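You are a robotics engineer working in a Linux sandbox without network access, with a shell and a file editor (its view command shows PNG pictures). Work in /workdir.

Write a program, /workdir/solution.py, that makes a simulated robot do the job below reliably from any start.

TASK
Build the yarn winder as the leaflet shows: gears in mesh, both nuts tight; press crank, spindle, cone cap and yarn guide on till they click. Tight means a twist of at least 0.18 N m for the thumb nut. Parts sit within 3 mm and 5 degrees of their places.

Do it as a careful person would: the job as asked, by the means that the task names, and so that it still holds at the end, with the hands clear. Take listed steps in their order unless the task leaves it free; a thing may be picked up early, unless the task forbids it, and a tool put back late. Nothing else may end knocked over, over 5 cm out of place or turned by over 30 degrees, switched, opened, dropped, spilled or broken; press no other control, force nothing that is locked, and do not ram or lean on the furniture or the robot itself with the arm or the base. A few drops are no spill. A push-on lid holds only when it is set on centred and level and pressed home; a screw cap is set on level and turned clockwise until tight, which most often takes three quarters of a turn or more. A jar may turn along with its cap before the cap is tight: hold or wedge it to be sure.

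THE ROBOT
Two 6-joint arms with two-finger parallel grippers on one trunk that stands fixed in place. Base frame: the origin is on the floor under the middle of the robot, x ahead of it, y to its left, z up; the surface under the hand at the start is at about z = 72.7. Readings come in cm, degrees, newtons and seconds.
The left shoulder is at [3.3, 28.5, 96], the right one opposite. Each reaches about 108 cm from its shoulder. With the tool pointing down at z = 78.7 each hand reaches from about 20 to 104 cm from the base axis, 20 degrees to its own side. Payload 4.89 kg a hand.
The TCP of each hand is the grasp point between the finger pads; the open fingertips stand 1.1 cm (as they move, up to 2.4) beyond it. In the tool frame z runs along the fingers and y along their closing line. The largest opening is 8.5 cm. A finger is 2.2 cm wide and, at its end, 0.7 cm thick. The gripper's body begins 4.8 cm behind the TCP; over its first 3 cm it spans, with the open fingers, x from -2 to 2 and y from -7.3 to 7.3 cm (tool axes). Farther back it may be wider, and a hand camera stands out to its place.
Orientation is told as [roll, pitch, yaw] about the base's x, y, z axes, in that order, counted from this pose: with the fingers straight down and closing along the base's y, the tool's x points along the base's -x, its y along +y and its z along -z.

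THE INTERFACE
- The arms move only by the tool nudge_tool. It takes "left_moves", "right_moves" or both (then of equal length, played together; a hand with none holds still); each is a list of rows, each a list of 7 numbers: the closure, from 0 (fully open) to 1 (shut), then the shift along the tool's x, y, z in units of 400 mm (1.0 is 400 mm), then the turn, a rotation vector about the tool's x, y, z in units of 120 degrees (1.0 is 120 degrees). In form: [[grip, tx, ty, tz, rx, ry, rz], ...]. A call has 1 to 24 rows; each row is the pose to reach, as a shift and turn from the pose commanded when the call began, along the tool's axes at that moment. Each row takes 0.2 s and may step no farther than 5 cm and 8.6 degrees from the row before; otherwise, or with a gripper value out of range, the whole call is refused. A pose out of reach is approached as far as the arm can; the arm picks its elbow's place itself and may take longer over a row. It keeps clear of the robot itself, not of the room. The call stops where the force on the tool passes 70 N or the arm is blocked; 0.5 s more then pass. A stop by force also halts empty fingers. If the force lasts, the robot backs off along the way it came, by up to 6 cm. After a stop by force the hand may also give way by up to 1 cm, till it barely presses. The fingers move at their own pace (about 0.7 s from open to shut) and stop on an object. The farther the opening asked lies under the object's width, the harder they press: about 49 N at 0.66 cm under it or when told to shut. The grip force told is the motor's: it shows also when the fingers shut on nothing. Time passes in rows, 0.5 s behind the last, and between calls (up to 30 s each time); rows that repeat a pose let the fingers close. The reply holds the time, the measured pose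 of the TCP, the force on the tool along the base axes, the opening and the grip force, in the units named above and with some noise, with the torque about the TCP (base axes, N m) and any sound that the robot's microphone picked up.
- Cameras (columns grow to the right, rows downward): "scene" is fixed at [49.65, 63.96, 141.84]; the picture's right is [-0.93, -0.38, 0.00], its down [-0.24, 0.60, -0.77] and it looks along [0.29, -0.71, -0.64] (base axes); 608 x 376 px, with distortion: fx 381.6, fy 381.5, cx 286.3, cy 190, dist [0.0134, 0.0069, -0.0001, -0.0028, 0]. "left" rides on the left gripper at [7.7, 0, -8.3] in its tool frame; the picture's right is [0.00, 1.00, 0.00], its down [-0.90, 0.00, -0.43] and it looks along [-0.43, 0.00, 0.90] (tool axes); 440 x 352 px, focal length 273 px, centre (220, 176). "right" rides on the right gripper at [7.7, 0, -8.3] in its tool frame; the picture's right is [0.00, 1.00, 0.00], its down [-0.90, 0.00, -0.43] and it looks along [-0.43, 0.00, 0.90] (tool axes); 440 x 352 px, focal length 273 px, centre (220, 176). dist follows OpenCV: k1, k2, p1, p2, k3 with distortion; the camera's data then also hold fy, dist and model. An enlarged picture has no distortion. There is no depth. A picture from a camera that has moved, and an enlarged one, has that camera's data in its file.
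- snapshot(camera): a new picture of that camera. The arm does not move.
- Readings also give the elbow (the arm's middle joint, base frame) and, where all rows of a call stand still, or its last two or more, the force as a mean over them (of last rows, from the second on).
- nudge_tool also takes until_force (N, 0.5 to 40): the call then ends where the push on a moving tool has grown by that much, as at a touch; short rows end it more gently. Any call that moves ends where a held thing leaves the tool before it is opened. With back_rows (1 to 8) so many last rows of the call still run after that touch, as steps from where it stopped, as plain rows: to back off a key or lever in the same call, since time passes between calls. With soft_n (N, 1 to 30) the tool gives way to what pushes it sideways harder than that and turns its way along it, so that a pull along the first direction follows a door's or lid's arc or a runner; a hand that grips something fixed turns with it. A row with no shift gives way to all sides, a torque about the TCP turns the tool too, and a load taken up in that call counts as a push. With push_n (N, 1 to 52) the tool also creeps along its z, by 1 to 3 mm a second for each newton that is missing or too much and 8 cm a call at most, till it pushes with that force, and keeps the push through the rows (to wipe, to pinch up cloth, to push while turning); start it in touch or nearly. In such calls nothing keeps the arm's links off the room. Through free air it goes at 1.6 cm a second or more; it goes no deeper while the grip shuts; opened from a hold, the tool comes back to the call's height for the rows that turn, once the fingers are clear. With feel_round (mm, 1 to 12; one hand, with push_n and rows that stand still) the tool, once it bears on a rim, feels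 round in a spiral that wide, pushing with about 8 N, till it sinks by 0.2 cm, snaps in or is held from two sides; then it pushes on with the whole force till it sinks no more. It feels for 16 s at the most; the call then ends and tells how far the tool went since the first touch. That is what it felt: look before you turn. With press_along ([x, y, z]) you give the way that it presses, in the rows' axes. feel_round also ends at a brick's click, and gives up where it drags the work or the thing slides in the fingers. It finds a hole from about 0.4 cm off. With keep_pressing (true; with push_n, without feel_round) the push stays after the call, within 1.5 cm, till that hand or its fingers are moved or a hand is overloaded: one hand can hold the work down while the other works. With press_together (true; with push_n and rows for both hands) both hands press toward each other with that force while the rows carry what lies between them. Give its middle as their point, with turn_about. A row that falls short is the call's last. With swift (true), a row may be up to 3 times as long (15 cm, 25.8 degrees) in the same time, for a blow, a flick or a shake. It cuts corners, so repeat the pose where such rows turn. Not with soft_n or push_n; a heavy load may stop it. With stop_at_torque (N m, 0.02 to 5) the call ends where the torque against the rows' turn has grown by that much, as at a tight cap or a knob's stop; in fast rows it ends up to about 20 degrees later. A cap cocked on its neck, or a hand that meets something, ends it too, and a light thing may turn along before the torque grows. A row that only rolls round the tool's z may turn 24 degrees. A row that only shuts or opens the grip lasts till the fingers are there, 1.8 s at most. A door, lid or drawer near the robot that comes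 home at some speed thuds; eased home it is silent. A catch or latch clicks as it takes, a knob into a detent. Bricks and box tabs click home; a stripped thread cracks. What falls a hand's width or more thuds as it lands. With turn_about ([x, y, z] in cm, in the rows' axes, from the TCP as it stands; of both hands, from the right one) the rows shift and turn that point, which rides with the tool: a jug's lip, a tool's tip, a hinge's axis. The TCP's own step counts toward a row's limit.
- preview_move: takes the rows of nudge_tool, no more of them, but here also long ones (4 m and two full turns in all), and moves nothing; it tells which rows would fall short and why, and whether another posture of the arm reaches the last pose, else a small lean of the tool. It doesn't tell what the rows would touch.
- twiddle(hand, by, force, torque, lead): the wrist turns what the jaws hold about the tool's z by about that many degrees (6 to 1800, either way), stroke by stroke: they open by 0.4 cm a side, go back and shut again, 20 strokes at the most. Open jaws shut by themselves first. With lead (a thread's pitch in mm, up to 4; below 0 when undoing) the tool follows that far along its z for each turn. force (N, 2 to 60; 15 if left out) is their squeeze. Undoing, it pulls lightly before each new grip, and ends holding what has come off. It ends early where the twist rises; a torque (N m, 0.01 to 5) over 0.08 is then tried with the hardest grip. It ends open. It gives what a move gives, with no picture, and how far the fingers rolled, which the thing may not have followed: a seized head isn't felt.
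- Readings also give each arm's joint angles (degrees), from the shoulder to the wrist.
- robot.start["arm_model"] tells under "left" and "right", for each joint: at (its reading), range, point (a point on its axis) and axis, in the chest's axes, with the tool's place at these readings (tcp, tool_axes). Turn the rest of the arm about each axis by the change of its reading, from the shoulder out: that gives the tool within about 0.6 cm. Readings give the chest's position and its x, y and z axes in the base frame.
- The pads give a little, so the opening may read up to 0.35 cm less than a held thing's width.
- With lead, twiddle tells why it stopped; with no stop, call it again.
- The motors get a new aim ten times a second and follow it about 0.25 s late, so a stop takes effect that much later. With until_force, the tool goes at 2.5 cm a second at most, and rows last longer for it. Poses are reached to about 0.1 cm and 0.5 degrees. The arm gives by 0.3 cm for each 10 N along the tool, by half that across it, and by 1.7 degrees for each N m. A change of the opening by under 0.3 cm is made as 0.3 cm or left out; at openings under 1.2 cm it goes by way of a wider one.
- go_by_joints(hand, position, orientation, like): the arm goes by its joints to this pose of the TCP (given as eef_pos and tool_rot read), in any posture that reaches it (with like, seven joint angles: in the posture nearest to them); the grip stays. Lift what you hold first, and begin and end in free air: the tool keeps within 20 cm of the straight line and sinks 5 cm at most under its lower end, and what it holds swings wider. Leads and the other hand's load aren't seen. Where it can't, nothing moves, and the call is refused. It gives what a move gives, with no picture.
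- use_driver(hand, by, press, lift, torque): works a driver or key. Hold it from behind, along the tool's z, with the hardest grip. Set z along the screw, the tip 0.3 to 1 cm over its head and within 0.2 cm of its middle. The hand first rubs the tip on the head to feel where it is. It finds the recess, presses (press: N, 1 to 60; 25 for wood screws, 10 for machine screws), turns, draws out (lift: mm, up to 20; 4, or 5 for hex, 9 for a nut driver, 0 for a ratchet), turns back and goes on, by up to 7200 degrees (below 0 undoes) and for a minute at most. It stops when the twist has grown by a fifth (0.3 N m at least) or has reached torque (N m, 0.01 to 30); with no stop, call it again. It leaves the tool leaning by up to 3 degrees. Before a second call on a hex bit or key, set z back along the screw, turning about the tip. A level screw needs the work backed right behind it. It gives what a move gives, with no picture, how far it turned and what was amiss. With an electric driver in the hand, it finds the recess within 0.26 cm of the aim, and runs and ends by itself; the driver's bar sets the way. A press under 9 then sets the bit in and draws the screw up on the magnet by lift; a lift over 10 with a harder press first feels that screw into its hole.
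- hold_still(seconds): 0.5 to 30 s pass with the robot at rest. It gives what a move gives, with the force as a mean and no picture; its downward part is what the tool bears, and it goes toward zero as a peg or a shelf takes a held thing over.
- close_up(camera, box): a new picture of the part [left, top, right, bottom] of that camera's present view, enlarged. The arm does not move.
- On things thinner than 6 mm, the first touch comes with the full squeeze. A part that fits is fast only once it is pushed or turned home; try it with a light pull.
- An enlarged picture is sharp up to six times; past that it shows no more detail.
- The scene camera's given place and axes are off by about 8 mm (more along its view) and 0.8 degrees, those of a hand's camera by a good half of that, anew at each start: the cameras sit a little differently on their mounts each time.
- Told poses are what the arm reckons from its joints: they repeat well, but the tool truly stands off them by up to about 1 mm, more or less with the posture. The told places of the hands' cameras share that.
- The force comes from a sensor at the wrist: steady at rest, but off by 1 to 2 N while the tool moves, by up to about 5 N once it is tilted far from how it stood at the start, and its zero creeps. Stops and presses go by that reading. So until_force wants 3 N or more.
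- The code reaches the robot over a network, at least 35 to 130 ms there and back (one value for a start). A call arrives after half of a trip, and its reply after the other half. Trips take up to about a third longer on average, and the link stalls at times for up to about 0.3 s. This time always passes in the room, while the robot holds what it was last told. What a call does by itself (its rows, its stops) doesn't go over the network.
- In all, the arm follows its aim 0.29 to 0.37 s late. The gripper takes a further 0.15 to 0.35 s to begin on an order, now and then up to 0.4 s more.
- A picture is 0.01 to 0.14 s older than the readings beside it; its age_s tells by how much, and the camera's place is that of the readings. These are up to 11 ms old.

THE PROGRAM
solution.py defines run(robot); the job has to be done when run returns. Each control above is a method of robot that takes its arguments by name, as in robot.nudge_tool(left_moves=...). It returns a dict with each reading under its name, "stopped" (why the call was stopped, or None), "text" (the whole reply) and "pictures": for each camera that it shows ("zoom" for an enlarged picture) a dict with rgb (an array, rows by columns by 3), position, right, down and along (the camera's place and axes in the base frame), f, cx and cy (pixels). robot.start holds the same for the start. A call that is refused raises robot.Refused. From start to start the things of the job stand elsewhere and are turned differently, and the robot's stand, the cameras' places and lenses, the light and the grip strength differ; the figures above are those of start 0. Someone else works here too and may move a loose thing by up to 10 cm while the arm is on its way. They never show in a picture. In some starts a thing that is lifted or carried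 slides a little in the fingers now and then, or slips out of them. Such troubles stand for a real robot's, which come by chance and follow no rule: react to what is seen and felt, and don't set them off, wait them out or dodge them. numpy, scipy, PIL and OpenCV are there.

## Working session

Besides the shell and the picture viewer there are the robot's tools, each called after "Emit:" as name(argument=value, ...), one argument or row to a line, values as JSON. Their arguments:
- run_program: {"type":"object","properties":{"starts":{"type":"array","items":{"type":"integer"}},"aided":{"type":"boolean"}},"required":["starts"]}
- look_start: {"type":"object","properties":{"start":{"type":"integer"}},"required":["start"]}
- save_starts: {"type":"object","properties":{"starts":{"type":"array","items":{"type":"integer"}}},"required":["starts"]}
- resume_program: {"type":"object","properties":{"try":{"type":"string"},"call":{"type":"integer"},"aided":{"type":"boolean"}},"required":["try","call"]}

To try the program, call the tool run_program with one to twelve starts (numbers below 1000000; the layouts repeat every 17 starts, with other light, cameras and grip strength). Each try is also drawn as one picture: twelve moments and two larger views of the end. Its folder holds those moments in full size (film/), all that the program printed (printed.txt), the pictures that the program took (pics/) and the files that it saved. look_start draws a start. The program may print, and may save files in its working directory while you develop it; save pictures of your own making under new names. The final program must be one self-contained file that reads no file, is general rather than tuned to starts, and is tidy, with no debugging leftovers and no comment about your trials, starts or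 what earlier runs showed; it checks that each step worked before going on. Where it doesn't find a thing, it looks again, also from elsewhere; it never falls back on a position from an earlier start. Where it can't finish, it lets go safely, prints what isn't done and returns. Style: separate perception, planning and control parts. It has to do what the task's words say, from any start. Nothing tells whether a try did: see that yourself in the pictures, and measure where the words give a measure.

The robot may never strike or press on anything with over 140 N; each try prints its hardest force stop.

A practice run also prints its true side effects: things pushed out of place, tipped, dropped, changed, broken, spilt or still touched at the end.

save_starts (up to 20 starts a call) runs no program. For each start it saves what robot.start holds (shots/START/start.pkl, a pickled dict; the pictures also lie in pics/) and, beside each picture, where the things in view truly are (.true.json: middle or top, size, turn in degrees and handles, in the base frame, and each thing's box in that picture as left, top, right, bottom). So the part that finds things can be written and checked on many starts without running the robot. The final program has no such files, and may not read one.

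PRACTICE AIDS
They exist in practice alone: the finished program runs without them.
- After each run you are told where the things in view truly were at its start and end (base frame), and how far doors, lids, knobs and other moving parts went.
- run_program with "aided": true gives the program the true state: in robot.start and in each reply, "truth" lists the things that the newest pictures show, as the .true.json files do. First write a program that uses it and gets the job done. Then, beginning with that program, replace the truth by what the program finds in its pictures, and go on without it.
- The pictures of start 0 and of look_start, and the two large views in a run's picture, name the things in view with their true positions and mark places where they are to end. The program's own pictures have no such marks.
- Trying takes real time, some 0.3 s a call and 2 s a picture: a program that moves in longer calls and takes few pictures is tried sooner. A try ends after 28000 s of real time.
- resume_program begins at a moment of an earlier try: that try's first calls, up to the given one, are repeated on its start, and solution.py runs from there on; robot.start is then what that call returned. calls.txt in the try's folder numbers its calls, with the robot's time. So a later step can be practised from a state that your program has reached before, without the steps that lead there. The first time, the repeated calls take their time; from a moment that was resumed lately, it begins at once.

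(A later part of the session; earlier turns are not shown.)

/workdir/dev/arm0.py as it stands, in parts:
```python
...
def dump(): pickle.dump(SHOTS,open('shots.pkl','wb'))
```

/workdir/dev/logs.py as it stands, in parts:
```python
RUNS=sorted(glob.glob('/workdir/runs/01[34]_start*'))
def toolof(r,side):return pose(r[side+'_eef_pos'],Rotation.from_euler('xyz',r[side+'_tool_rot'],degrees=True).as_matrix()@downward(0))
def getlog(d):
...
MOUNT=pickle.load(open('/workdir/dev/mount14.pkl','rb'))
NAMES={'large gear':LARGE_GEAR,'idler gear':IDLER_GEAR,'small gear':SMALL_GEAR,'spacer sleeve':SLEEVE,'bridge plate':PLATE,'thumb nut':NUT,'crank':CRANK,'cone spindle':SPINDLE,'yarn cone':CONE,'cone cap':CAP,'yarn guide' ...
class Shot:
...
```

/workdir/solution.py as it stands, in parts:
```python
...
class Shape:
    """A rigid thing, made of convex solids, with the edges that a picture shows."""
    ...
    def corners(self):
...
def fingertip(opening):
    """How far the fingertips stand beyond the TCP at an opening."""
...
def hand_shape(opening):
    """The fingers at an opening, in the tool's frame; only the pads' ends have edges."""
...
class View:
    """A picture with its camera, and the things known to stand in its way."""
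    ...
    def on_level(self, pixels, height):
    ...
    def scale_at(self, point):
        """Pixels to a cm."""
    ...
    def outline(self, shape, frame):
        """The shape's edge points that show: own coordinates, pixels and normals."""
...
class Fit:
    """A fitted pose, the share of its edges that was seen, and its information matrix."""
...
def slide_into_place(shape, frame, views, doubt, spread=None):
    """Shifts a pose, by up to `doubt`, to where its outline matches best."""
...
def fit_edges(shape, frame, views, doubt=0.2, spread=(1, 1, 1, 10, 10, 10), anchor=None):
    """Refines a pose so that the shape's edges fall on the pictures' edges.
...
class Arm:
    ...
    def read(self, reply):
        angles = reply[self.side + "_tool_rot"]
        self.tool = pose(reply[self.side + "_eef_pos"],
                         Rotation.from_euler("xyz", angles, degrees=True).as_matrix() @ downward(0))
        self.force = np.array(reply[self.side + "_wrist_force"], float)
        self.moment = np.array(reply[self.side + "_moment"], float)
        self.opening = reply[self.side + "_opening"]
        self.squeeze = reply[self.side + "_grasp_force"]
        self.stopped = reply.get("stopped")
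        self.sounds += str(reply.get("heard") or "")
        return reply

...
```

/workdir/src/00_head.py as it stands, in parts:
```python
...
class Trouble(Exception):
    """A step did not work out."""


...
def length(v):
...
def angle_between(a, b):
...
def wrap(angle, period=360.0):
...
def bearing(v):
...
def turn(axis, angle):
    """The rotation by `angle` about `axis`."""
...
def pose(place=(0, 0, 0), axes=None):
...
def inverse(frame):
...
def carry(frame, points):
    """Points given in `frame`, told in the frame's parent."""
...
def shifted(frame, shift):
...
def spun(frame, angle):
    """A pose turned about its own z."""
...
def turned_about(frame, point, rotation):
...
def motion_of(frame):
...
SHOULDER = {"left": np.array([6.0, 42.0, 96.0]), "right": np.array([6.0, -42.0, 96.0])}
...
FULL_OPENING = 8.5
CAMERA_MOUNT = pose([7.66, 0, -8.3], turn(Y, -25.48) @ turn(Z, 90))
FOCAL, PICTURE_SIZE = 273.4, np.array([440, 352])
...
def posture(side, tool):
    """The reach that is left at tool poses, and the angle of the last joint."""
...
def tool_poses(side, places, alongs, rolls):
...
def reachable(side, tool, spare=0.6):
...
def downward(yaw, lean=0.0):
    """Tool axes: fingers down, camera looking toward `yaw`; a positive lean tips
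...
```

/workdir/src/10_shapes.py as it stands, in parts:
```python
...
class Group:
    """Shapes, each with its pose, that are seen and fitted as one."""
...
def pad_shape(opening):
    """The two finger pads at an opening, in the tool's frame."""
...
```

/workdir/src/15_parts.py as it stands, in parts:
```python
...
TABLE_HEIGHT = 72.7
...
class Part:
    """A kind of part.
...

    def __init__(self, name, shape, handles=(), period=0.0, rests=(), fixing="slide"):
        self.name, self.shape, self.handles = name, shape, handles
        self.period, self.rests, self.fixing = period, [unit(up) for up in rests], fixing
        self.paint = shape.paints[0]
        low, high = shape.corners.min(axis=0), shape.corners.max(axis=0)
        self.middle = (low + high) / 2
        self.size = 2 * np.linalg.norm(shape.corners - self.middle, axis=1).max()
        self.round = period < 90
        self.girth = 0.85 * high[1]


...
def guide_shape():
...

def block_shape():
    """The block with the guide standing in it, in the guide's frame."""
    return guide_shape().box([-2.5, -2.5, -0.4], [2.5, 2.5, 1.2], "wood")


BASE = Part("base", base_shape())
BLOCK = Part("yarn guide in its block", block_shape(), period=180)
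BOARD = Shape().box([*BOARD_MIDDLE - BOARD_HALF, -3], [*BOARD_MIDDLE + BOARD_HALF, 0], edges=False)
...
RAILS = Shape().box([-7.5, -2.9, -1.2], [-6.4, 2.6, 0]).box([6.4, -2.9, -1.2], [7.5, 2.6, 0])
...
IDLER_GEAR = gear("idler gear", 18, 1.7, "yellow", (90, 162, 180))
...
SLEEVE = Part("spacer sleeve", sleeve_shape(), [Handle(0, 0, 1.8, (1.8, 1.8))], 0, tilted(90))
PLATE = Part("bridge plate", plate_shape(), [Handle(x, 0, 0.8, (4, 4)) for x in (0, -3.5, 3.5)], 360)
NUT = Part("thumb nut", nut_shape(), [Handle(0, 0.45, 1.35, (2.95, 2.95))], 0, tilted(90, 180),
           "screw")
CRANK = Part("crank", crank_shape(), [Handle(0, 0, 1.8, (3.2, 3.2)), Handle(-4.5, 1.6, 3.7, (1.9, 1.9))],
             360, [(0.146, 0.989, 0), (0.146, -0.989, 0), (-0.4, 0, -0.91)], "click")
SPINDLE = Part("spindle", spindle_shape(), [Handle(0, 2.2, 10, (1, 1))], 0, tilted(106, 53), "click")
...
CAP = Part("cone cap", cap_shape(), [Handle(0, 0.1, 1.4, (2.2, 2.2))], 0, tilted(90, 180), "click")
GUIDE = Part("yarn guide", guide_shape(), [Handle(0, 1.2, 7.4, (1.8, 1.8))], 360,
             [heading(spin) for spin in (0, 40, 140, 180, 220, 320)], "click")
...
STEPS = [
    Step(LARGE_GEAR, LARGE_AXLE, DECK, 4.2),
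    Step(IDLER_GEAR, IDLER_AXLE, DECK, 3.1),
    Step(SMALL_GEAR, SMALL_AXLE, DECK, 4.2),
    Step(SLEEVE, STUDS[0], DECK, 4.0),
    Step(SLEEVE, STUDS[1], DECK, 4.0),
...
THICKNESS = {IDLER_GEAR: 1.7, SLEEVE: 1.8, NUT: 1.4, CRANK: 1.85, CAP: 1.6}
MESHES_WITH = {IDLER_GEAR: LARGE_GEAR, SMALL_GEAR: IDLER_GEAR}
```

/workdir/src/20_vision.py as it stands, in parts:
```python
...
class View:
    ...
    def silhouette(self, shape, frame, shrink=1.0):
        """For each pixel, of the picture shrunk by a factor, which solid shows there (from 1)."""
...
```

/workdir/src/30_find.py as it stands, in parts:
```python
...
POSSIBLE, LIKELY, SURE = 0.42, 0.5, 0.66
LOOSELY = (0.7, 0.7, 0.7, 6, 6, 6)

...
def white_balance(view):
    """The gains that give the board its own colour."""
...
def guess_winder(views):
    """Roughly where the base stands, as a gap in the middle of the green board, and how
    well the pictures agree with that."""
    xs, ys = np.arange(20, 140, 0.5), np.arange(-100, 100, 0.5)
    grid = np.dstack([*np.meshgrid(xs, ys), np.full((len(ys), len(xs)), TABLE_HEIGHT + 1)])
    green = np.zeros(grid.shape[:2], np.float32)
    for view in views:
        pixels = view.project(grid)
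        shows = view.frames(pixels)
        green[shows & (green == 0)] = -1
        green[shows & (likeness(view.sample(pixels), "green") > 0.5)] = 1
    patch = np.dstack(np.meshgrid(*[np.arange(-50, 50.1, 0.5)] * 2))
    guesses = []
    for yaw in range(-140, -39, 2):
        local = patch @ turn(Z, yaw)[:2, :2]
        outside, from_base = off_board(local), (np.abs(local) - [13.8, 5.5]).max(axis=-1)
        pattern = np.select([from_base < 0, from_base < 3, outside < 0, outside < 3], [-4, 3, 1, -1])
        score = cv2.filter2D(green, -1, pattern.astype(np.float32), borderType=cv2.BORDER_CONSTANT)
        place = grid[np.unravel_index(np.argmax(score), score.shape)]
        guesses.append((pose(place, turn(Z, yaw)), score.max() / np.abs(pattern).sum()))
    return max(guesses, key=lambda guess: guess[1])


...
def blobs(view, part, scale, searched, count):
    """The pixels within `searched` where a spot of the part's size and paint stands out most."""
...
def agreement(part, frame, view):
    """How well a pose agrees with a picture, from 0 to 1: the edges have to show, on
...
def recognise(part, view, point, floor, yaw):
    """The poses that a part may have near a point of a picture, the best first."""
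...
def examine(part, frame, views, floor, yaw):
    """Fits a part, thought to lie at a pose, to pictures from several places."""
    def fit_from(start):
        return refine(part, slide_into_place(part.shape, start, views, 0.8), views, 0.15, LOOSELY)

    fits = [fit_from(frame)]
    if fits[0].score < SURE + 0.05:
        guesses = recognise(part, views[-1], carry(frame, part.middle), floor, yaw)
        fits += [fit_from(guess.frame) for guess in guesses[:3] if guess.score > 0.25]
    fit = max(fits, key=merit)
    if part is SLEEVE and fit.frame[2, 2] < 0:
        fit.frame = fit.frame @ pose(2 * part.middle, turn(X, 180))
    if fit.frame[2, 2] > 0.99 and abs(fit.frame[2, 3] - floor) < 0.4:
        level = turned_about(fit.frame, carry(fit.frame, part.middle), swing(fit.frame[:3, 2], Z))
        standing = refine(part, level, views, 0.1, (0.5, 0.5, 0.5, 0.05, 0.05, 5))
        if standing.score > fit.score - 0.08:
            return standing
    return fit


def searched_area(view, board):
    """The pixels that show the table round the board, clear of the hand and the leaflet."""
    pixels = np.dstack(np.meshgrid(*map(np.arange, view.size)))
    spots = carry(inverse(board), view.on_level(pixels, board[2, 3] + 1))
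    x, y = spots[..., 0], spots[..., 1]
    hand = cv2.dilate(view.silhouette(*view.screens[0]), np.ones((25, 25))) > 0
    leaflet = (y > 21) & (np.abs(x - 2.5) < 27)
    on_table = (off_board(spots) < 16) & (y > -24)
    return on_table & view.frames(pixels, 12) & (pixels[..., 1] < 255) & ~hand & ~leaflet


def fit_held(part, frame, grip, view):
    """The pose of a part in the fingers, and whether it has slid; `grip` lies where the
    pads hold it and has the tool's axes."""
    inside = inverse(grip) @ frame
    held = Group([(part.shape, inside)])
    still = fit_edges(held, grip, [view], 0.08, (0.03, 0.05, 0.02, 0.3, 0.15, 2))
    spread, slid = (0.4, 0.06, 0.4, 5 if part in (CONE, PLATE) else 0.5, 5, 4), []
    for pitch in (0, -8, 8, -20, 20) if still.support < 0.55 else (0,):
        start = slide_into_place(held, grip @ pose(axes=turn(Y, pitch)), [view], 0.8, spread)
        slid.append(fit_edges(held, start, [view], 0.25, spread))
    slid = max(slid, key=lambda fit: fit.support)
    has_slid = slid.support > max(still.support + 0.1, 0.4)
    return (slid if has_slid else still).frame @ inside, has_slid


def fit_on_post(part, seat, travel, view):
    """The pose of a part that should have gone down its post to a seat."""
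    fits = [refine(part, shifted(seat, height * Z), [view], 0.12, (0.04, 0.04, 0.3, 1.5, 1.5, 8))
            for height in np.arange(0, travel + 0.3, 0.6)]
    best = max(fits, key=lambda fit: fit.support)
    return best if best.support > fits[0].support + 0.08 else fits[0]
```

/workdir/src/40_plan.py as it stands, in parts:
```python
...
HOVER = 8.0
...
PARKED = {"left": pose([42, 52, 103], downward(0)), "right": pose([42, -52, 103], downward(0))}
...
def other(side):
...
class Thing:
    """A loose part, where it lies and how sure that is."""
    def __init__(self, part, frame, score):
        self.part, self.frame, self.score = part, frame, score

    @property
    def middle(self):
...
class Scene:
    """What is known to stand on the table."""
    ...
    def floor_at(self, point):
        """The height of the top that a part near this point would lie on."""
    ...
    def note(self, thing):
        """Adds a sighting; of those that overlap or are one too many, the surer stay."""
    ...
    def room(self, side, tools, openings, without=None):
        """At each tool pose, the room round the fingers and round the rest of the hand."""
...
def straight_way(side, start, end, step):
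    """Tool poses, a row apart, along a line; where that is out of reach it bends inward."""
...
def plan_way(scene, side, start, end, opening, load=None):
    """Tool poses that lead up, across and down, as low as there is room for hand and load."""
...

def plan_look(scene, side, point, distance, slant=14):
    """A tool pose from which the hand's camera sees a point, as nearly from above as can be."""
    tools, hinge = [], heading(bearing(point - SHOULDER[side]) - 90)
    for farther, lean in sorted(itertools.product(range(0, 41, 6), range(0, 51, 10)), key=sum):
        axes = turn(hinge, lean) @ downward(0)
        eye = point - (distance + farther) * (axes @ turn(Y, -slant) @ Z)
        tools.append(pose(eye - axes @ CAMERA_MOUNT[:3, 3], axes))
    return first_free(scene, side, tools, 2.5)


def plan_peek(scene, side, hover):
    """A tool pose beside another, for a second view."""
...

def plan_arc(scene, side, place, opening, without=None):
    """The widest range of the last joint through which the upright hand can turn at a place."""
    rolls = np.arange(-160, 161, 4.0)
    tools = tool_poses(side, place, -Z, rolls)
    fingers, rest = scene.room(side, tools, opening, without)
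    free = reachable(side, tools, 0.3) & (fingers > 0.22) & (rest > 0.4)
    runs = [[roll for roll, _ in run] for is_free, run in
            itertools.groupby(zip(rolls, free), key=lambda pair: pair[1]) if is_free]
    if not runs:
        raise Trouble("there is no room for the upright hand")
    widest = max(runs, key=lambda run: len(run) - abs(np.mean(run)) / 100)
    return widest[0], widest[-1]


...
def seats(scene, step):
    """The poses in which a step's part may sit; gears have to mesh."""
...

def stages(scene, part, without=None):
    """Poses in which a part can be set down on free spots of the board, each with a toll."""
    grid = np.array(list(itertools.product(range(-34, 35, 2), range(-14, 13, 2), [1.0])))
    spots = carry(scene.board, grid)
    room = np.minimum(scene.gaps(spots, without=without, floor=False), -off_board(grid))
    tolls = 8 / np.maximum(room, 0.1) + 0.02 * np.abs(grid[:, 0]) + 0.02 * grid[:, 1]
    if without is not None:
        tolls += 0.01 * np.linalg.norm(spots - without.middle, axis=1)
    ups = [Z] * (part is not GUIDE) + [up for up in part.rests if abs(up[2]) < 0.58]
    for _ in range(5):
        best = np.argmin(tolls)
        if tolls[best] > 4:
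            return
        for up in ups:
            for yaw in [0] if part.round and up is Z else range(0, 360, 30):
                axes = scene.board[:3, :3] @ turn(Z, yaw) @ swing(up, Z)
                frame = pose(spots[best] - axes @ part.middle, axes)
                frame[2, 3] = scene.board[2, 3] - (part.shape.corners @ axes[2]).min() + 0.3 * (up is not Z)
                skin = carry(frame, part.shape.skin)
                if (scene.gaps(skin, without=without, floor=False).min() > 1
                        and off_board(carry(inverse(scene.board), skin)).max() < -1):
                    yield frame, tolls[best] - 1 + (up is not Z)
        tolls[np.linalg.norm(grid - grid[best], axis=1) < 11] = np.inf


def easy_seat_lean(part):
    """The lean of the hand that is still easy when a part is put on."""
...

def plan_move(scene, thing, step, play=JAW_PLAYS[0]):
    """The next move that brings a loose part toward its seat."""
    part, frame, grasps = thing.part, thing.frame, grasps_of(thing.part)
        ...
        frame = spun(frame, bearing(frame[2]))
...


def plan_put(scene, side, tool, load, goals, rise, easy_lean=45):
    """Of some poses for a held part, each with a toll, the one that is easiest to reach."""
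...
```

```bash
cd /workdir && cat > src/50_arm.py <<'E'
# ---------------------------------------------------------------------------
# Control: one arm
# ---------------------------------------------------------------------------

PINCH = 0.66
HARDEST_PRESS = 54.0
THREAD_PITCH = 0.125
TIGHT = 0.26


class Load:
    """A part in the fingers: its pose in the tool's frame, and how it is held."""

    def __init__(self, part, inside, move):
        self.part, self.inside = part, inside
        self.width, self.play, self.contact = move.width, move.play, move.contact


class Arm:
    """An arm with its gripper, its camera and its latest readings."""

    def __init__(self, robot, side):
        self.robot, self.side = robot, side
        self.mount, self.balance = CAMERA_MOUNT, 1.0
        self.load, self.sounds = None, ""
        self.read(robot.start)
        self.asked, self.free_force = self.opening, self.force

    def read(self, reply):
        angles = reply[self.side + "_tool_rot"]
        self.tool = pose(reply[self.side + "_eef_pos"],
                         Rotation.from_euler("xyz", angles, degrees=True).as_matrix() @ downward(0))
        self.force = np.array(reply[self.side + "_wrist_force"], float)
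        self.opening = reply[self.side + "_opening"]
        self.squeeze = reply[self.side + "_grasp_force"]
        self.stopped = reply.get("stopped")
        self.sounds += str(reply.get("heard") or "")

    @property
    def push(self):
        """The force of what the hand touches."""
        return self.force - self.free_force

    @property
    def holds(self):
        return self.squeeze > 6 and self.opening > self.asked + 0.03

    @property
    def clicked(self):
        return "snap" in self.sounds or "click" in self.sounds

    def play(self, poses, openings=None, **options):
        """Runs through tool poses, a row each; tells why it was stopped, if it was."""
        openings = [self.asked] * len(poses) if openings is None else openings
        for first in range(0, len(poses), 24):
            rows, back = [], inverse(self.tool)
            for tool, opening in zip(poses[first:first + 24], openings[first:]):
                motion = motion_of(back @ tool)
                rows.append(np.r_[np.clip(1 - opening / FULL_OPENING, 0, 1), motion[:3] / 40,
                                  np.degrees(motion[3:]) / 120].tolist())
            try:
                self.read(self.robot.nudge_tool(**{self.side + "_moves": rows}, **options))
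            except self.robot.Refused as refusal:
                raise Trouble(f"a move was refused: {refusal}") from refusal
            self.asked = opening
            if self.load and not self.holds:
                raise Trouble(f"the {self.load.part.name} has left the fingers")
            if self.stopped:
                break
        return self.stopped

    def glide(self, goal, step, **options):
        return self.play(straight_way(self.side, self.tool, goal, step), **options)

    def rest(self):
        """Lets the arm come to rest in free air."""
        self.read(self.robot.hold_still(seconds=0.5))
        self.free_force = self.force

    def settle(self, goal):
        """Takes up the last bit by which a pose was missed."""
        for _ in range(3):
            miss = motion_of(inverse(goal) @ self.tool)
            if length(miss[:3]) < 0.05 and length(miss[3:]) < np.radians(0.4):
                return
            self.glide(goal, 1.0)

    def set_jaws(self, opening):
        self.play([self.tool], [opening])

    def release(self):
        load, self.load = self.load, None
        self.set_jaws(load.width + load.play)

    def lower(self, depth, force=7):
        """Goes straight down; tells whether it met something."""
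        return bool(self.glide(shifted(self.tool, -depth * Z), 0.2, until_force=force))

    def yield_to(self, force):
        """How far the arm gives under a force."""
        along = self.tool[:3, 2]
        return 0.015 * (force + (force @ along) * along)

    def ease(self):
        """Gives way until the hand barely presses."""
        for _ in range(4):
            if length(self.push) < 3:
                return
            self.glide(shifted(self.tool, self.yield_to(self.push)), 1.0)

    def feel_for_hole(self):
        """Feels round in a spiral, pushing lightly down, till the held part sinks."""
        self.play([self.tool], push_n=9, feel_round=4, press_along=(-self.tool[2, :3]).tolist())

    def wiggle(self, point, angle):
        """Turns the held part about the upright through a point."""
        self.glide(turned_about(self.tool, point, turn(Z, angle)), 1.0)

    def press(self, depth):
        """Pushes straight down, ever harder, till something clicks or `depth` is used up."""
        lowest = self.tool[2, 3] - depth
        for _ in range(30):
            if self.clicked or self.push[2] > HARDEST_PRESS or self.tool[2, 3] < lowest:
                break
            if self.play([shifted(self.tool, self.yield_to(self.push * [0.7, 0.7, 0] - 8 * Z))]):
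                break
        self.ease()
        return self.clicked

    def roll_to(self, roll, place, sink=0.0, **options):
        """Turns the upright hand about its axis, which stays over a place."""
        start = posture(self.side, self.tool)[1]
        share = np.linspace(0, 1, 2 + int(abs(roll - start) / 23))[1:]
        self.settle(tool_poses(self.side, place, -Z, [start])[0])
        return self.play([self.tool @ pose(sink * part * Z, turn(Z, (roll - start) * part))
                          for part in share], **options)

    def run_nut_down(self, place, arc, width, turns):
        """Turns a nut stroke by stroke; tells whether it began to resist within `turns`."""
        first, last = arc
        for _ in range(int(turns * 360 / (last - first)) + 1):
            self.roll_to(first, place)
            self.set_jaws(width - 0.25)
            if not self.holds:
                raise Trouble("the nut is not between the fingers")
            resists = self.roll_to(last, place, THREAD_PITCH * (last - first) / 360, stop_at_torque=0.12)
            self.set_jaws(width + 0.55)
            if resists:
                return True
        return False

    def tighten_nut(self):
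        """Twists a nut home; tells whether the torque for a tight nut was reached."""
        self.read(self.robot.twiddle(hand=self.side, by=45, lead=10 * THREAD_PITCH, torque=TIGHT))
        self.asked = self.opening
        return "torque asked" in (self.stopped or "")

    def view_of(self, picture, screens):
        screens = [(hand_shape(self.opening), self.tool), *screens]
        return View(picture, self.tool @ self.mount, screens, self.balance)

    def snapshot(self):
        return self.view_of(self.robot.snapshot(camera=self.side)["pictures"][self.side], [])

    def close_up(self, point, span, screens=()):
        """An enlarged picture, `span` cm wide, round a point."""
        local = carry(inverse(self.tool @ self.mount), point)
        scale = FOCAL / max(local[2], 1)
        half = PICTURE_SIZE / 2 * np.clip(span * scale / PICTURE_SIZE[0], 0.168, 0.995)
        middle = np.clip(local[:2] * scale + PICTURE_SIZE / 2, half, PICTURE_SIZE - half)
        box = np.r_[middle - half, middle + half].tolist()
        reply = self.robot.close_up(camera=self.side, box=box)
        return self.view_of(reply["pictures"]["zoom"], screens)


E
cat > src/60_job.py <<'E'
# ---------------------------------------------------------------------------
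# Control: moving about and looking
# ---------------------------------------------------------------------------

SURVEY_SPOTS = [(-29, -12), (-29, 6), (29, 6), (29, -12), (0, -14), (0, 8), (-42, -2), (42, -2),
                (-18, -3), (18, -3), (-36, 16), (36, 16)]


class Scout:
    """Moves the hands about the table and keeps the scene up to date from their cameras."""

    def __init__(self, robot):
        self.arms = {side: Arm(robot, side) for side in SHOULDER}
        self.first_views = [View(robot.start["pictures"][side]) for side in SHOULDER]
        self.scene = None
        self.base_seen = {}

    def travel(self, arm, goal):
        way = plan_way(self.scene, arm.side, arm.tool, goal, arm.opening, arm.load)
        if arm.play(way) or length(arm.tool[:3, 3] - goal[:3, 3]) > 1.5:
            raise Trouble(f"the {arm.side} hand fell short: {arm.stopped}")

    def park(self, side):
        if length(self.arms[side].tool[:3, 3] - PARKED[side][:3, 3]) > 2:
            self.travel(self.arms[side], PARKED[side])

    def use(self, side):
        """One arm, with the other out of its way."""
        self.park(other(side))
        return self.arms[side]

    def look_at(self, point, distance, side=None):
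        """Brings a hand's camera over a point and gives that arm."""
        def effort(side):
            return length(point - SHOULDER[side]) + 0.2 * length(point - self.arms[side].tool[:3, 3])

        arm = self.use(side or min(SHOULDER, key=effort))
        if not arm.load and arm.asked < FULL_OPENING:
            arm.set_jaws(FULL_OPENING)
        self.travel(arm, plan_look(self.scene, arm.side, point, distance))
        arm.rest()
        return arm

    def screens(self):
        return self.scene.fixtures + [(Group(self.scene.built), self.scene.winder)]

    def find_board(self):
        board, score = guess_winder(self.first_views)
        self.scene = Scene(board)
        if score < 0.5:
            views = [self.look_at(np.array([x, y, TABLE_HEIGHT]), 50).snapshot()
                     for y in (35, 0, -35) for x in (62, 85)]
            board, score = guess_winder(views + self.first_views)
            self.scene = Scene(board)
        if score < 0.4:
            raise Trouble("the board is not in sight")

    def calibrate(self, side):
        """Finds how a hand's camera sits on its mount, from where it sees the finger pads."""
        outward = -1 if side == "left" else 1
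        trials = []
        for x, y in ((24, -10), (30, -16), (20, -20), (5, -23), (27, -3)):
            arm = self.look_at(carry(self.scene.board, [outward * x, y, 0]), 27, side)
            arm.balance = white_balance(arm.snapshot())
            pads = [[0.4, sign * (arm.opening / 2 + 0.4), fingertip(arm.opening) - 1.2] for sign in (-1, 1)]
            trials.append(fit_pads(arm.opening, arm.tool, [arm.close_up(pad, 6) for pad in carry(arm.tool, pads)]))
            if trials[-1].support > 0.7:
                break
        arm.mount = inverse(max(trials, key=lambda fit: fit.support).frame) @ CAMERA_MOUNT

    def locate_base(self, side):
        """Finds where the base stands, as one arm reckons it."""
        scene, built = self.scene, Group(self.scene.built)
        first = 0 if self.base_seen else 1
        for distance, doubt, spin in [(26, 0, 0), (28, 3, 2), (36, 5, 6), (48, 13, 30)][first:]:
            frame = scene.winder
            if doubt:
                middle = carry(frame, 3 * Z)
                view = self.look_at(middle, distance, side).close_up(middle, 32 + 2 * doubt)
                frame = fit_near(built, frame, view, doubt, spin, (-1, 0, 1)).frame
            arm = self.look_at(carry(frame, 3 * Z), 26, side)
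            views = [arm.close_up(carry(frame, [x, 0, 3]), 21) for x in (-7, 7)]
            fit = fit_edges(built, frame, views, 0.4, STANDING)
            if fit.support > 0.55:
                self.note_base(side, fit.frame)
                return
        raise Trouble("the base is not in sight")

    def note_base(self, side, frame):
        """Takes a new pose of the base; if it has moved, the other arm has to look anew."""
        ends = [[-12, 0, 0], [12, 0, 0]]
        if np.abs(carry(frame, ends) - carry(self.base_seen.get(side, frame), ends)).max() > 0.15:
            self.base_seen = {}
        self.scene.winder = self.base_seen[side] = frame

    def get_ready(self):
        """Finds the base, readies both cameras and takes stock of the parts."""
        self.find_board()
        for side in SHOULDER:
            self.calibrate(side)
            self.locate_base(side)
            self.scene.board = self.scene.winder
        self.find_holders()
        self.search(list(dict.fromkeys(step.part for step in STEPS)))

    def find_holders(self):
        """Looks for the plate on its rails and the yarn guide in its block."""
        scene = self.scene
        for part, sought, holder, place in HOLDERS:
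            frame = scene.board @ pose(place)
            middle = carry(frame, sought.middle)
            view = self.look_at(middle, 30).close_up(middle, 1.2 * sought.size + 4)
            fit = fit_near(sought.shape, frame, view, 1.0, 0)
            score = agreement(sought, fit.frame, view)
            if score > POSSIBLE:
                scene.note(Thing(part, fit.frame, max(score, SURE)))
            scene.fixtures.append((holder, frame))

    def search(self, parts, near=None):
        """Looks about for those of the parts that are lacking, first round a point."""
        scene = self.scene
        spots = list(carry(scene.board, [(x, y, 0) for x, y in SURVEY_SPOTS]))
        rounds = [(spot, 3, SURE) for spot in spots[:4]] + [(spot, 8, LIKELY) for spot in spots[4:] + spots[:4]]
        if near is not None:
            rounds = [(np.r_[near[:2], scene.board[2, 3]], 4, LIKELY)] + sorted(
                rounds[:4], key=lambda entry: length(entry[0] - near)) + rounds[4:]
        for spot, depth, least in rounds:
            lacking = [part for part in parts if scene.lacking(part, least - 0.05) > 0]
            if lacking:
                self.survey(spot, lacking, depth)

    def survey(self, spot, parts, depth):
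        """Looks for parts from high over a spot, at up to `depth` places for each."""
        scene, arm = self.scene, self.look_at(spot, 40)
        view, yaw = arm.snapshot(), bearing(scene.board[:3, 0])
        area = searched_area(view, scene.board)
        known = [(thing.part, thing.frame) for thing in scene.loose if thing.score > SURE]
        for part, frame in known + [(part, scene.winder @ place) for part, place in scene.seated]:
            area &= view.silhouette(part.shape, frame) == 0
        hints = [(strength, part, pixel) for part in parts
                 for strength, pixel in blobs(view, part, view.scale_at(spot), area, depth)]
        doubtful = []
        for _, part, pixel in sorted(hints, key=lambda hint: -hint[0]):
            if scene.lacking(part, SURE) <= 0 or not area[pixel[::-1]]:
                continue
            point = view.on_level(pixel, scene.board[2, 3] + 1)
            close = arm.close_up(point, 1.9 * part.size + 4, self.screens())
            fit = recognise(part, close, point, scene.floor_at(point), yaw)[0]
            if fit.score > SURE:
                scene.note(Thing(part, fit.frame, fit.score))
                area &= cv2.dilate(view.silhouette(part.shape, fit.frame), np.ones((9, 9))) == 0
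            elif fit.score > POSSIBLE:
                doubtful.append((Thing(part, fit.frame, fit.score), close))
        looked_at = []
        for thing, close in sorted(doubtful, key=lambda entry: -entry[0].score):
            taken = [old for old in scene.loose if old.score > SURE]
            taken += [old for old in looked_at if old.part is thing.part]
            if scene.lacking(thing.part, SURE) > 0 and all(length(old.middle - thing.middle) > 1.5 for old in taken):
                looked_at.append(thing)
                arm = self.look_at(thing.middle, 26, arm.side, slant=26)
                sighting = self.examine(thing, [close, self.picture_of(arm, thing)])
                if sighting.score > LIKELY:
                    scene.note(sighting)

    def picture_of(self, arm, thing):
        return arm.close_up(thing.middle, 1.3 * thing.part.size + 3, self.screens())

    def examine(self, thing, views):
        fit = examine(thing.part, thing.frame, views, self.scene.floor_at(thing.middle),
                      bearing(self.scene.board[:3, 0]))
        return Thing(thing.part, fit.frame, fit.score)


# ---------------------------------------------------------------------------
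# Control: the steps of the leaflet
# ---------------------------------------------------------------------------

class Builder(Scout):
    """Puts the parts on, one by one, and checks each before it takes the next."""

    def build(self):
        self.get_ready()
        for step in STEPS:
            self.do_step(step)
            print(f"The {step.part.name} is on.")

    def do_step(self, step):
        scene = self.scene
        scene.mishaps, self.last_seen, redo = [], None, False
        for _ in range(16):
            try:
                thing = self.choose(step)
                if redo or not is_on_seat(scene, thing, step):
                    redo = self.move(thing, step) is None and redo
                    continue
                redo = True
                self.fasten(thing, step)
                scene.loose.remove(thing)
                scene.seated.append((step.part, seated_place(scene, thing, step)))
                return
            except Trouble as trouble:
                print(f"Trying again, as {trouble}.")
                self.recover()
        raise Trouble(f"the {step.part.name} would not go on")

    def choose(self, step):
        """The loose part for a step that lies nearest to its seat."""
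        scene = self.scene
        if scene.lacking(step.part) > 0:
            self.search([step.part], self.last_seen)
        things = [thing for thing in scene.loose if thing.part is step.part]
        if not things:
            raise Lost(f"the {step.part.name} is nowhere in sight")
        return min(things, key=lambda thing: length(thing.middle - seats(scene, step)[0][:3, 3]))

    def move(self, thing, step):
        """Takes a part to its seat, or to a spot where it can be taken better; gives the
        part as it is then seen, or None if it lay otherwise than was thought."""
        move = plan_move(self.scene, thing, step)
        arm = self.use(move.side)
        if move.stage is None and arm.side not in self.base_seen:
            self.locate_base(arm.side)
        if not self.pick(arm, thing, move):
            return None
        if move.stage is None:
            return self.put_on(arm, step)
        return self.set_down(arm, [(move.stage, 0)])

    def pick(self, arm, thing, move):
        """Looks at a part from two sides and, if it lies as planned, lifts it."""
        scene, part = self.scene, thing.part
        hover = thing.frame @ move.tool @ pose(-HOVER * Z)
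        arm.set_jaws(move.width + move.play)
        views = []
        for tool in (plan_peek(scene, arm.side, hover), hover):
            self.travel(arm, tool)
            arm.rest()
            views.append(self.picture_of(arm, thing))
        seen = self.examine(thing, views)
        scene.loose.remove(thing)
        self.last_seen = thing.middle
        if seen.score < POSSIBLE:
            scene.mishaps.append(thing.frame @ move.tool)
            raise Trouble(f"the {part.name} is not where it was seen")
        seen.frame = nearest_likeness(part, seen.frame, thing.frame)
        scene.loose.append(seen)
        grasp = adapt_grasp(part, thing.frame, seen.frame, move)
        change = motion_of(inverse(thing.frame @ move.tool) @ grasp)
        if length(change[:3]) > 1.2 or length(change[3:]) > np.radians(8) or not has_room(scene, move, grasp, seen):
            return False
        self.close_on(arm, grasp, move)
        inside = inverse(arm.tool) @ seen.frame
        inside[1, 3] -= carry(inside, move.contact)[1]
        scene.loose.remove(seen)
        arm.load = Load(part, inside, move)
        if arm.glide(shifted(arm.tool, 2.5 * Z), 0.5, until_force=30):
            arm.release()
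            raise Trouble(f"the {part.name} is stuck")
        return True

    def close_on(self, arm, grasp, move):
        """Goes gently to a grasp and shuts the fingers."""
        near = grasp @ pose(-2 * Z)
        way = straight_way(arm.side, arm.tool, near, 0.5) + straight_way(arm.side, near, grasp, 0.3)
        if not arm.play(way, until_force=6):
            arm.settle(grasp)
        if length(arm.tool[:3, 3] - grasp[:3, 3]) > 0.3:
            self.scene.mishaps.append(grasp)
            raise Trouble("the fingers have met something")
        arm.set_jaws(move.width - PINCH)
        if not arm.holds or abs(arm.opening - move.width + 0.1) > 0.35:
            self.scene.mishaps.append(grasp)
            arm.set_jaws(move.width + move.play)
            raise Trouble("the fingers have not got the part")

    def bring_over(self, arm, goals, height, easy_lean=45):
        """Carries the held part over one of some poses, and looks how it sits in the fingers."""
        load = arm.load
        for _ in range(3):
            goal = plan_put(self.scene, arm.side, arm.tool, load, goals, height, easy_lean)
            self.travel(arm, shifted(goal @ inverse(load.inside), height * Z))
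            arm.rest()
            if not self.check_grip(arm):
                break
        return goal

    def check_grip(self, arm):
        """Measures the held part's pose; tells whether it has slid."""
        load = arm.load
        frame = arm.tool @ load.inside
        self.last_seen = frame[:3, 3]
        view = arm.close_up(carry(frame, load.part.middle), 1.1 * load.part.size + 1.5, self.screens())
        grip = pose(carry(frame, load.contact), arm.tool[:3, :3])
        frame, has_slid = fit_held(load.part, frame, grip, view)
        load.inside = inverse(arm.tool) @ frame
        return has_slid

    def draw_back(self, arm):
        arm.glide(arm.tool @ pose(-HOVER * Z), 1.5)
        arm.rest()

    def set_down(self, arm, spots):
        """Sets the held part down on the board."""
        part = arm.load.part
        goals = [(spun(spot, spin), toll) for spot, toll in spots
                 for spin in range(0, 360, 10 if part.round else 360)]
        goal = self.bring_over(arm, goals, 2.0)
        tool = goal @ inverse(arm.load.inside)
        arm.glide(shifted(tool, Z), 0.5, until_force=5)
        arm.lower(1.7, 4)
        thing = Thing(part, shifted(goal, (arm.tool[:3, 3] - tool[:3, 3]) * [1, 1, 0]), SURE)
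        arm.release()
        self.scene.loose.append(thing)
        self.draw_back(arm)
        return thing

    def aim(self, arm, step, goal):
        """A seat's pose, corrected by a look at the winder past the held part."""
        scene, load = self.scene, arm.load
        view = arm.close_up(carry(goal, 0.5 * step.travel * Z), 24, [(load.part.shape, arm.tool @ load.inside)])
        fit = fit_edges(Group(scene.built), scene.winder, [view], 0.25, (0.1, 0.1, 0.01, 0.01, 0.01, 0.2))
        if fit.support < 0.4 and fit.count > 50:
            self.base_seen.pop(arm.side)
            raise Trouble("the base is not where it was seen")
        goal = fit.frame @ inverse(scene.winder) @ goal
        scene.winder = fit.frame
        return goal

    def put_on(self, arm, step):
        """Puts the held part on its seat, presses it if it has to click, and looks at it."""
        scene, part = self.scene, step.part
        scene.winder = self.base_seen[arm.side]
        goals = [(seat, 0) for seat in seats(scene, step)]
        for _ in range(3):
            goal = self.bring_over(arm, goals, step.travel + 2, 1.2 * easy_seat_lean(part))
            goal = self.aim(arm, step, goal)
            tool = goal @ inverse(arm.load.inside)
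            if self.thread_on(arm, step, goal, tool):
                break
            arm.glide(shifted(tool, (step.travel + 2) * Z), 0.5)
        else:
            raise Trouble(f"the {part.name} does not find its place")
        clicked = part.fixing == "click" and arm.press(arm.tool[2, 3] - tool[2, 3] + 0.3)
        arm.ease()
        held = arm.tool @ arm.load.inside
        arm.release()
        self.draw_back(arm)
        goal = spun(goal, bearing((inverse(goal) @ held)[:3, 0]))
        thing = self.check_seat(arm, step, goal)
        thing.clicked = clicked
        return thing

    def thread_on(self, arm, step, goal, tool):
        """Lowers the held part along its post or into its socket; tells whether it is on."""
        entry = shifted(tool, (step.travel + 0.4) * Z)
        arm.sounds = ""
        arm.glide(entry, 0.5)
        arm.settle(entry)
        wiggles = iter(np.array([0.2, -0.4, 0.6, -0.8]) * step.part.period)
        for _ in range(5):
            arm.lower(arm.tool[2, 3] - tool[2, 3] + 0.35)
            left = arm.tool[2, 3] - tool[2, 3]
            if left < (1.3 if step.part is NUT else 0.3):
                return True
            if step.part in MESHES_WITH and abs(left - 1.2) < 0.3:
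                arm.wiggle(goal[:3, 3], next(wiggles, 0))
            else:
                arm.feel_for_hole()
        return left < step.travel - 2 and step.part not in MESHES_WITH

    def check_seat(self, arm, step, goal):
        """Looks where a part that was put on has come to rest."""
        part = step.part
        view = arm.close_up(carry(goal, part.middle), 1.3 * part.size + 3, self.screens())
        fit = fit_on_post(part, goal, step.travel, view)
        if fit.support < 0.4:
            raise Trouble(f"the {part.name} is not seen on its place")
        self.scene.loose.append(Thing(part, fit.frame, SURE))
        return self.scene.loose[-1]

    def fasten(self, thing, step):
        if step.part.fixing == "screw":
            self.screw_down(thing, step)
        elif step.part.fixing == "click" and not thing.clicked:
            self.press_from_above(thing, step)

    def reach_down(self, thing, place, opening):
        """Brings an upright hand gently to a place at a part; gives the arm and its free arc."""
        side, arc = plan_upright(self.scene, place, opening, thing,
                                 {side: arm.tool for side, arm in self.arms.items()})
        arm = self.use(side)
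        tool = tool_poses(side, place, -Z, [np.mean(arc)])[0]
        arm.set_jaws(opening)
        self.travel(arm, shifted(tool, HOVER * Z))
        arm.rest()
        if arm.glide(tool, 0.4, until_force=7):
            raise Trouble("the fingers have met something")
        return arm, arc

    def screw_down(self, thing, step):
        """Runs a nut down its stud, tightens it, and looks that it sits on the plate."""
        width, seat = NUT.handles[0].widths[0], seats(self.scene, step)[0]
        place = carry(seat, (0.45 + fingertip(width)) * Z)
        arm, arc = self.reach_down(thing, place, width + 0.55)
        for _ in range(5):
            if not arm.run_nut_down(place, arc, width, 10):
                raise Trouble("the nut does not take its thread")
            arm.roll_to(np.mean(arc) - 15, place)
            if arm.tighten_nut():
                break
        else:
            raise Trouble("the nut does not get tight")
        self.draw_back(arm)
        self.scene.loose.remove(thing)
        thing.frame = self.check_seat(arm, step, seat).frame
        self.scene.loose[-1] = thing
        if thing.frame[2, 3] - seat[2, 3] > 0.25:
            raise Trouble("the nut is tight but not down")

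    def press_from_above(self, thing, step):
        """Presses a part home with the fingertips."""
        height, opening = PRESS_POINTS[step.part]
        arm, _ = self.reach_down(thing, carry(thing.frame, (height + fingertip(opening) + 0.7) * Z), opening)
        arm.sounds = ""
        clicked = arm.lower(1.8) and arm.press(0.8)
        self.draw_back(arm)
        if not clicked:
            raise Trouble(f"the {step.part.name} did not click")

    def recover(self):
        """Brings the hands out of whatever went wrong; a part still held is set down."""
        for arm in self.arms.values():
            if arm.load and not arm.holds:
                self.last_seen = arm.tool[:3, 3]
                arm.release()
            if arm.load:
                self.set_down(arm, list(stages(self.scene, arm.load.part)))
            elif np.min(self.scene.room(arm.side, arm.tool[None], arm.opening)) < 2.5:
                self.draw_back(arm)


def run(robot):
    builder = Builder(robot)
    try:
        builder.build()
    except (Trouble, Lost) as trouble:
        done = len(builder.scene.seated)
        print(f"Giving up, as {trouble}. Not on yet: {', '.join(step.part.name for step in STEPS[done:])}.")
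    for side in SHOULDER:
        builder.park(side)
E
python - <<'E'
import re
s=open('/workdir/src/00_head.py').read()
s=s.replace('''    """A step did not work out."""
''','''    """A step did not work out; it may be tried again."""


class Lost(Exception):
    """A part can't be found anywhere."""
''')
open('/workdir/src/00_head.py','w').write(s)
s=open('/workdir/src/15_parts.py').read()
s=s.replace("MESHES_WITH =",'''# Where fingertips can press on a part from above: the height and the opening.
PRESS_POINTS = {CRANK: (1.85, 0.0), SPINDLE: (10.2, 0.0), CAP: (1.6, 0.0), GUIDE: (7.8, 1.2)}
# Parts that the kit keeps in a holder: what to look for, the holder, and where to look first.
HOLDERS = [(PLATE, PLATE, RAILS, (0, 11.5, 1.2)), (GUIDE, GUIDE_IN_BLOCK, BLOCK, (33, 11, 0.4))]
MESHES_WITH =''')
a=s.index('def block_shape');b=s.index('BASE = Part')
s=s[:a]+s[b:]
s=s.replace('BLOCK = Part("yarn guide in its block", block_shape(), period=180)','BLOCK = Shape().box([-2.5, -2.5, -0.4], [2.5, 2.5, 1.2])\nGUIDE_IN_BLOCK = Part("yarn guide", guide_shape().box(*BLOCK.corners[[0, -1]], "wood"))')
s+='\n\n'
open('/workdir/src/15_parts.py','w').write(s)
s=open('/workdir/src/30_find.py').read()
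s=s.replace("LOOSELY = (0.7, 0.7, 0.7, 6, 6, 6)","LOOSELY, STANDING = (0.7, 0.7, 0.7, 6, 6, 6), (1, 1, 1, 0.01, 0.01, 5)")
s=s.replace("0.1, (0.5, 0.5, 0.5, 0.05, 0.05, 5))","0.1, STANDING)")
s=s.replace('''def searched_area(''','''def fit_near(shape, frame, view, doubt, spin, lifts=(0,)):
    """Fits an upright shape that may be off by `doubt` sideways and by `spin` in its turn."""
    starts = [shifted(spun(frame, angle), lift * Z) for lift in lifts for angle in range(-spin, spin + 1, 2)]
    starts = [slide_into_place(shape, start, [view], doubt, (doubt, doubt, 0.01)) for start in starts]
    return max((fit_edges(shape, start, [view], 0.4, STANDING) for start in starts),
               key=lambda fit: fit.support)


def fit_pads(opening, tool, views):
    """Where the finger pads seem to be, in the tool's frame."""
    pads, fit = pad_shape(opening), Fit(tool)
    for view in views:
        view.screens = []
    for doubt in (1.5, 0.3):
        start = slide_into_place(pads, fit.frame, views, doubt)
        fit = fit_edges(pads, start, views, 0.1, (1, 1, 1, 0.6, 0.6, 0.6), tool)
    return Fit(inverse(tool) @ fit.frame, fit.support)


def searched_area(''')
open('/workdir/src/30_find.py','w').write(s)
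s=open('/workdir/src/40_plan.py').read()
s=s.replace("        self.part, self.frame, self.score = part, frame, score\n","        self.part, self.frame, self.score = part, frame, score\n        self.clicked = False\n")
a=s.index('def plan_arc(');b=s.index('# -----',a)
s=s[:a]+'''def plan_upright(scene, place, opening, without, tools):
    """The arm whose upright hand can turn farthest at a place, and the range of its last joint."""
    rolls, arcs = np.arange(-160, 161, 4.0), []
    for side in SHOULDER:
        upright = tool_poses(side, place, -Z, rolls)
        fingers, rest = scene.room(side, upright, opening, without)
        free = reachable(side, shifted(upright, HOVER * Z), 0.3) & (fingers > 0.22) & (rest > 0.4)
        for is_free, run in itertools.groupby(zip(rolls, free), key=lambda pair: pair[1]):
            run = [roll for roll, _ in run]
            if is_free and len(run) > 2:
                cost = abs(np.mean(run)) / 100 + length(tools[side][:3, 3] - place) - len(run)
                arcs.append((cost, side, (run[0], run[-1])))
    if not arcs:
        raise Trouble("there is no room for an upright hand")
    return min(arcs)[1:]


'''+s[b:]
s=s.replace('''def stages(''','''def is_on_seat(scene, thing, step):
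    """Whether a part sits on its seat, or as near it as it can before it is fastened."""
    own = inverse(seats(scene, step)[0]) @ thing.frame
    rise = {"slide": 0.25, "click": 0.6, "screw": 1.1}[step.part.fixing]
    return length(own[:2, 3]) < 0.3 and abs(own[2, 3]) < rise and angle_between(own[:3, 2], Z) < 6


def seated_place(scene, thing, step):
    """The pose, in the winder frame, of a part that is on."""
    return spun(pose([step.x, 0, step.height]), bearing((inverse(scene.winder) @ thing.frame)[:3, 0]))


def nearest_likeness(part, frame, like):
    """Of the poses in which a part looks the same, the one nearest to another pose."""
    between = inverse(frame) @ like
    spin = np.degrees(np.arctan2(between[1, 0] - between[0, 1], between[0, 0] + between[1, 1]))
    return spun(frame, spin - wrap(spin, part.period) if part.period else spin)


def adapt_grasp(part, planned, seen, move):
    """The tool pose for a planned grasp, now that the part has been seen from near by."""
    if part.round and part is not IDLER_GEAR:
        seen = nearest_likeness(SLEEVE, seen, planned)
    return seen @ move.tool


def has_room(scene, move, tool, thing):
    fingers, rest = scene.room(move.side, tool[None], move.width + move.play, thing)
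    return reachable(move.side, tool, 0.25) and fingers[0] > 0 and rest[0] > 0.2


def stages(''')
open('/workdir/src/40_plan.py','w').write(s)
s=open('/workdir/src/60_job.py').read()
s=s.replace("def look_at(self, point, distance, side=None):","def look_at(self, point, distance, side=None, slant=14):").replace("arm.side, point, distance))","arm.side, point, distance, slant))")
open('/workdir/src/60_job.py','w').write(s)
s=open('/workdir/src/40_plan.py').read().replace("distance, slant=14)","distance, slant)");open('/workdir/src/40_plan.py','w').write(s)
s=open('/workdir/dev/logs.py').read().replace("'yarn guide':BLOCK","'yarn guide':GUIDE");open('/workdir/dev/logs.py','w').write(s)
for f in ('plantest','dettest'):
    s=open('/workdir/dev/%s.py'%f).read().replace("BLOCK","GUIDE");open('/workdir/dev/%s.py'%f,'w').write(s)
E
cat > dev/hooks.py <<'E'

# ======================= development hooks (not part of the final program) =======================
import pickle,time,traceback,builtins
np.set_printoptions(suppress=True,precision=2,linewidth=170)
TN={'spindle':'cone spindle'}
class Rec:
    def __init__(s,r):s.r=r;s.start=r.start;s.Refused=r.Refused;s.truth=[];s.t=0;s.n=0;s.np=0;s.log=[]
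    def __getattr__(s,n):
        def f(**k):
            s.n+=1
            try:r=getattr(s.r,n)(**k)
            except s.r.Refused as e:
                s.log.append((n,k,str(e)));print('REFUSED',n,e);raise
            s.t=r.get('time_s',s.t);s.reply=r
            if r.get('pictures'):s.truth=r.get('truth',[]);s.np+=1
            q={a:b for a,b in r.items() if a!='text'}
            q['pictures']={c:dict(p,rgb=cv2.imencode('.png',p['rgb'])[1]) for c,p in (r.get('pictures') or {}).items()}
            s.log.append((n,k,q))
            st=r.get('stopped')
            if st and 'changed by as much' not in st or r.get('heard') or 'feel_round' in k:print('      ~',n,st,r.get('heard'),[(a,b) for a,b in r.items() if not a.startswith(('left_','right_','chest','time','text','truth','pic','stopped','heard'))])
            return r
        return f
R=None;T0=time.time()
def print(*a):builtins.print('%4d %4d'%(R.t,R.n),*a)
def vs(part,F):
    m=carry(F,part.middle);ts=[t for t in R.truth if t['name']==TN.get(part.name,part.name) and 'centre' in t]
    out='at %s tilt %.1f'%(carry(inverse(BLD.scene.winder),F[:3,3]),angle_between(F[:3,2],Z))
    if ts:
        t=min(ts,key=lambda t:length(m-t['centre']));out+=' | err %s truetilt %s'%(m-t['centre'],t['tilt'])
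        if part.period:out+=' dyaw %.1f'%wrap(bearing(F[:3,0])-t['yaw'],part.period)
    return out
def overlay(v,shape,F,name):
    im=v.rgb.copy()
    for x,y in v.outline(shape,F)[1].round().astype(int):im[y:y+2,x:x+2]=(0,255,255)
    cv2.imwrite('o_%04d_%s.jpg'%(R.n,name.replace(' ','_')),im[...,::-1])
def after(owner,name):
    def deco(g):
        f=owner[name] if isinstance(owner,dict) else getattr(owner,name)
        def w(*a,**k):
            r=f(*a,**k)
            try:g(r,*a,**k)
            except Exception:traceback.print_exc()
            return r
        owner.__setitem__(name,w) if isinstance(owner,dict) else setattr(owner,name,w)
    return deco
G_=globals()
@after(G_,'examine')
def _(r,part,frame,views,*a):
    print('  examine',part.name,'%.2f'%r.score,vs(part,r.frame))
    for i,v in enumerate(views):overlay(v,part.shape,r.frame,'ex%d_'%i+part.name)
@after(G_,'fit_pads')
def _(r,*a):print('  pads %.2f'%r.support)
@after(G_,'fit_held')
def _(r,part,frame,grip,view):
    m=motion_of(inverse(grip)@r[0]@inverse(frame)@grip)
    print('  held',part.name,'SLID' if r[1] else '','%.2f'%fit_edges(part.shape,r[0],[view],.03,[.001]*6).support,m[:3],np.degrees(m[3:]),vs(part,r[0]).partition('|')[2]);overlay(view,part.shape,r[0],'held_'+part.name)
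@after(G_,'fit_on_post')
def _(r,part,seat,travel,view):print('  seat',part.name,'%.2f'%r.support,vs(part,r.frame));overlay(view,part.shape,r.frame,'seat_'+part.name)
@after(G_,'plan_move')
def _(m,scene,thing,step,*a):print('  plan',thing.part.name,m.side,'lean %d'%angle_between((thing.frame@m.tool)[:3,2],-Z),'w %.1f+%.1f'%(m.width,m.play),'seat' if m.stage is None else 'stage %s tilt %d'%(carry(inverse(scene.board),m.stage[:3,3]).round(),angle_between(m.stage[:3,2],Z)))
@after(Scene,'note')
def _(r,sc,t):print('  note',t.part.name,'%.2f'%t.score,vs(t.part,t.frame),'' if t in sc.loose else 'DROPPED')
@after(Scout,'note_base')
def _(r,s,side,F):print('  base',side,F[:3,3],'%.2f'%bearing(F[:3,0]))
@after(Scout,'survey')
def _(r,s,spot,parts,depth):print(' surveyed',carry(inverse(s.scene.board),spot)[:2].round(),len(parts),depth,'pics',R.np)
@after(Builder,'aim')
def _(r,s,arm,step,goal):print('  aim',r[:3,3]-goal[:3,3])
@after(Builder,'thread_on')
def _(r,s,arm,step,goal,tool):print('  threaded',r,arm.tool[:3,3]-tool[:3,3],arm.push)
@after(Builder,'close_on')
def _(r,s,arm,grasp,move):print('  grip',arm.opening,arm.squeeze,arm.tool[:3,3]-grasp[:3,3])
@after(Arm,'wiggle')
def _(r,arm,p,a):print('  wiggle',a)
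_press=Arm.press
def press(arm,depth):
    k=len(R.log);z=arm.tool[2,3];r=_press(arm,depth)
    print('  press',r,' '.join('%.2f/%d'%(q[arm.side+'_eef_pos'][2]-z,q[arm.side+'_wrist_force'][2]) for n,a,q in R.log[k:]));return r
Arm.press=press
@after(Arm,'run_nut_down')
def _(r,arm,place,arc,*a):print('  nut down',r,arc)
@after(Builder,'__init__')
def _(r,s,robot):
    global BLD;BLD=s
_step=Builder.do_step
def do_step(s,step):
    STATES[R.n]=dict(board=s.scene.board,winder=s.scene.winder,seen=dict(s.base_seen),loose=[(t.part.name,t.frame,t.score) for t in s.scene.loose],seated=[(p.name,f) for p,f in s.scene.seated],arms={k:(a.mount,a.balance) for k,a in s.arms.items()})
    print('STEP',step.part.name);_step(s,step)
Builder.do_step=do_step;STATES={}
_run=run
def run(robot):
    global R;R=Rec(robot)
    try:_run(R)
    except Exception:traceback.print_exc();builtins.print(traceback.format_exc())
    finally:
        print('END real',int(time.time()-T0),'pics',R.np)
        pickle.dump((R.start,R.log),open('log.pkl','wb'));pickle.dump(STATES,open('states.pkl','wb'))
E
cat > dev/mk.sh <<'E'
#!/bin/bash
# usage: mk.sh [extra files]
cd /workdir; cat src/*.py dev/hooks.py "$@" > solution.py; python -c "import solution"
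E
chmod +x dev/mk.sh; dev/mk.sh; python -m pyflakes solution.py 2>&1 | head -3
```

```text
python3.13: No module named pyflakes
```

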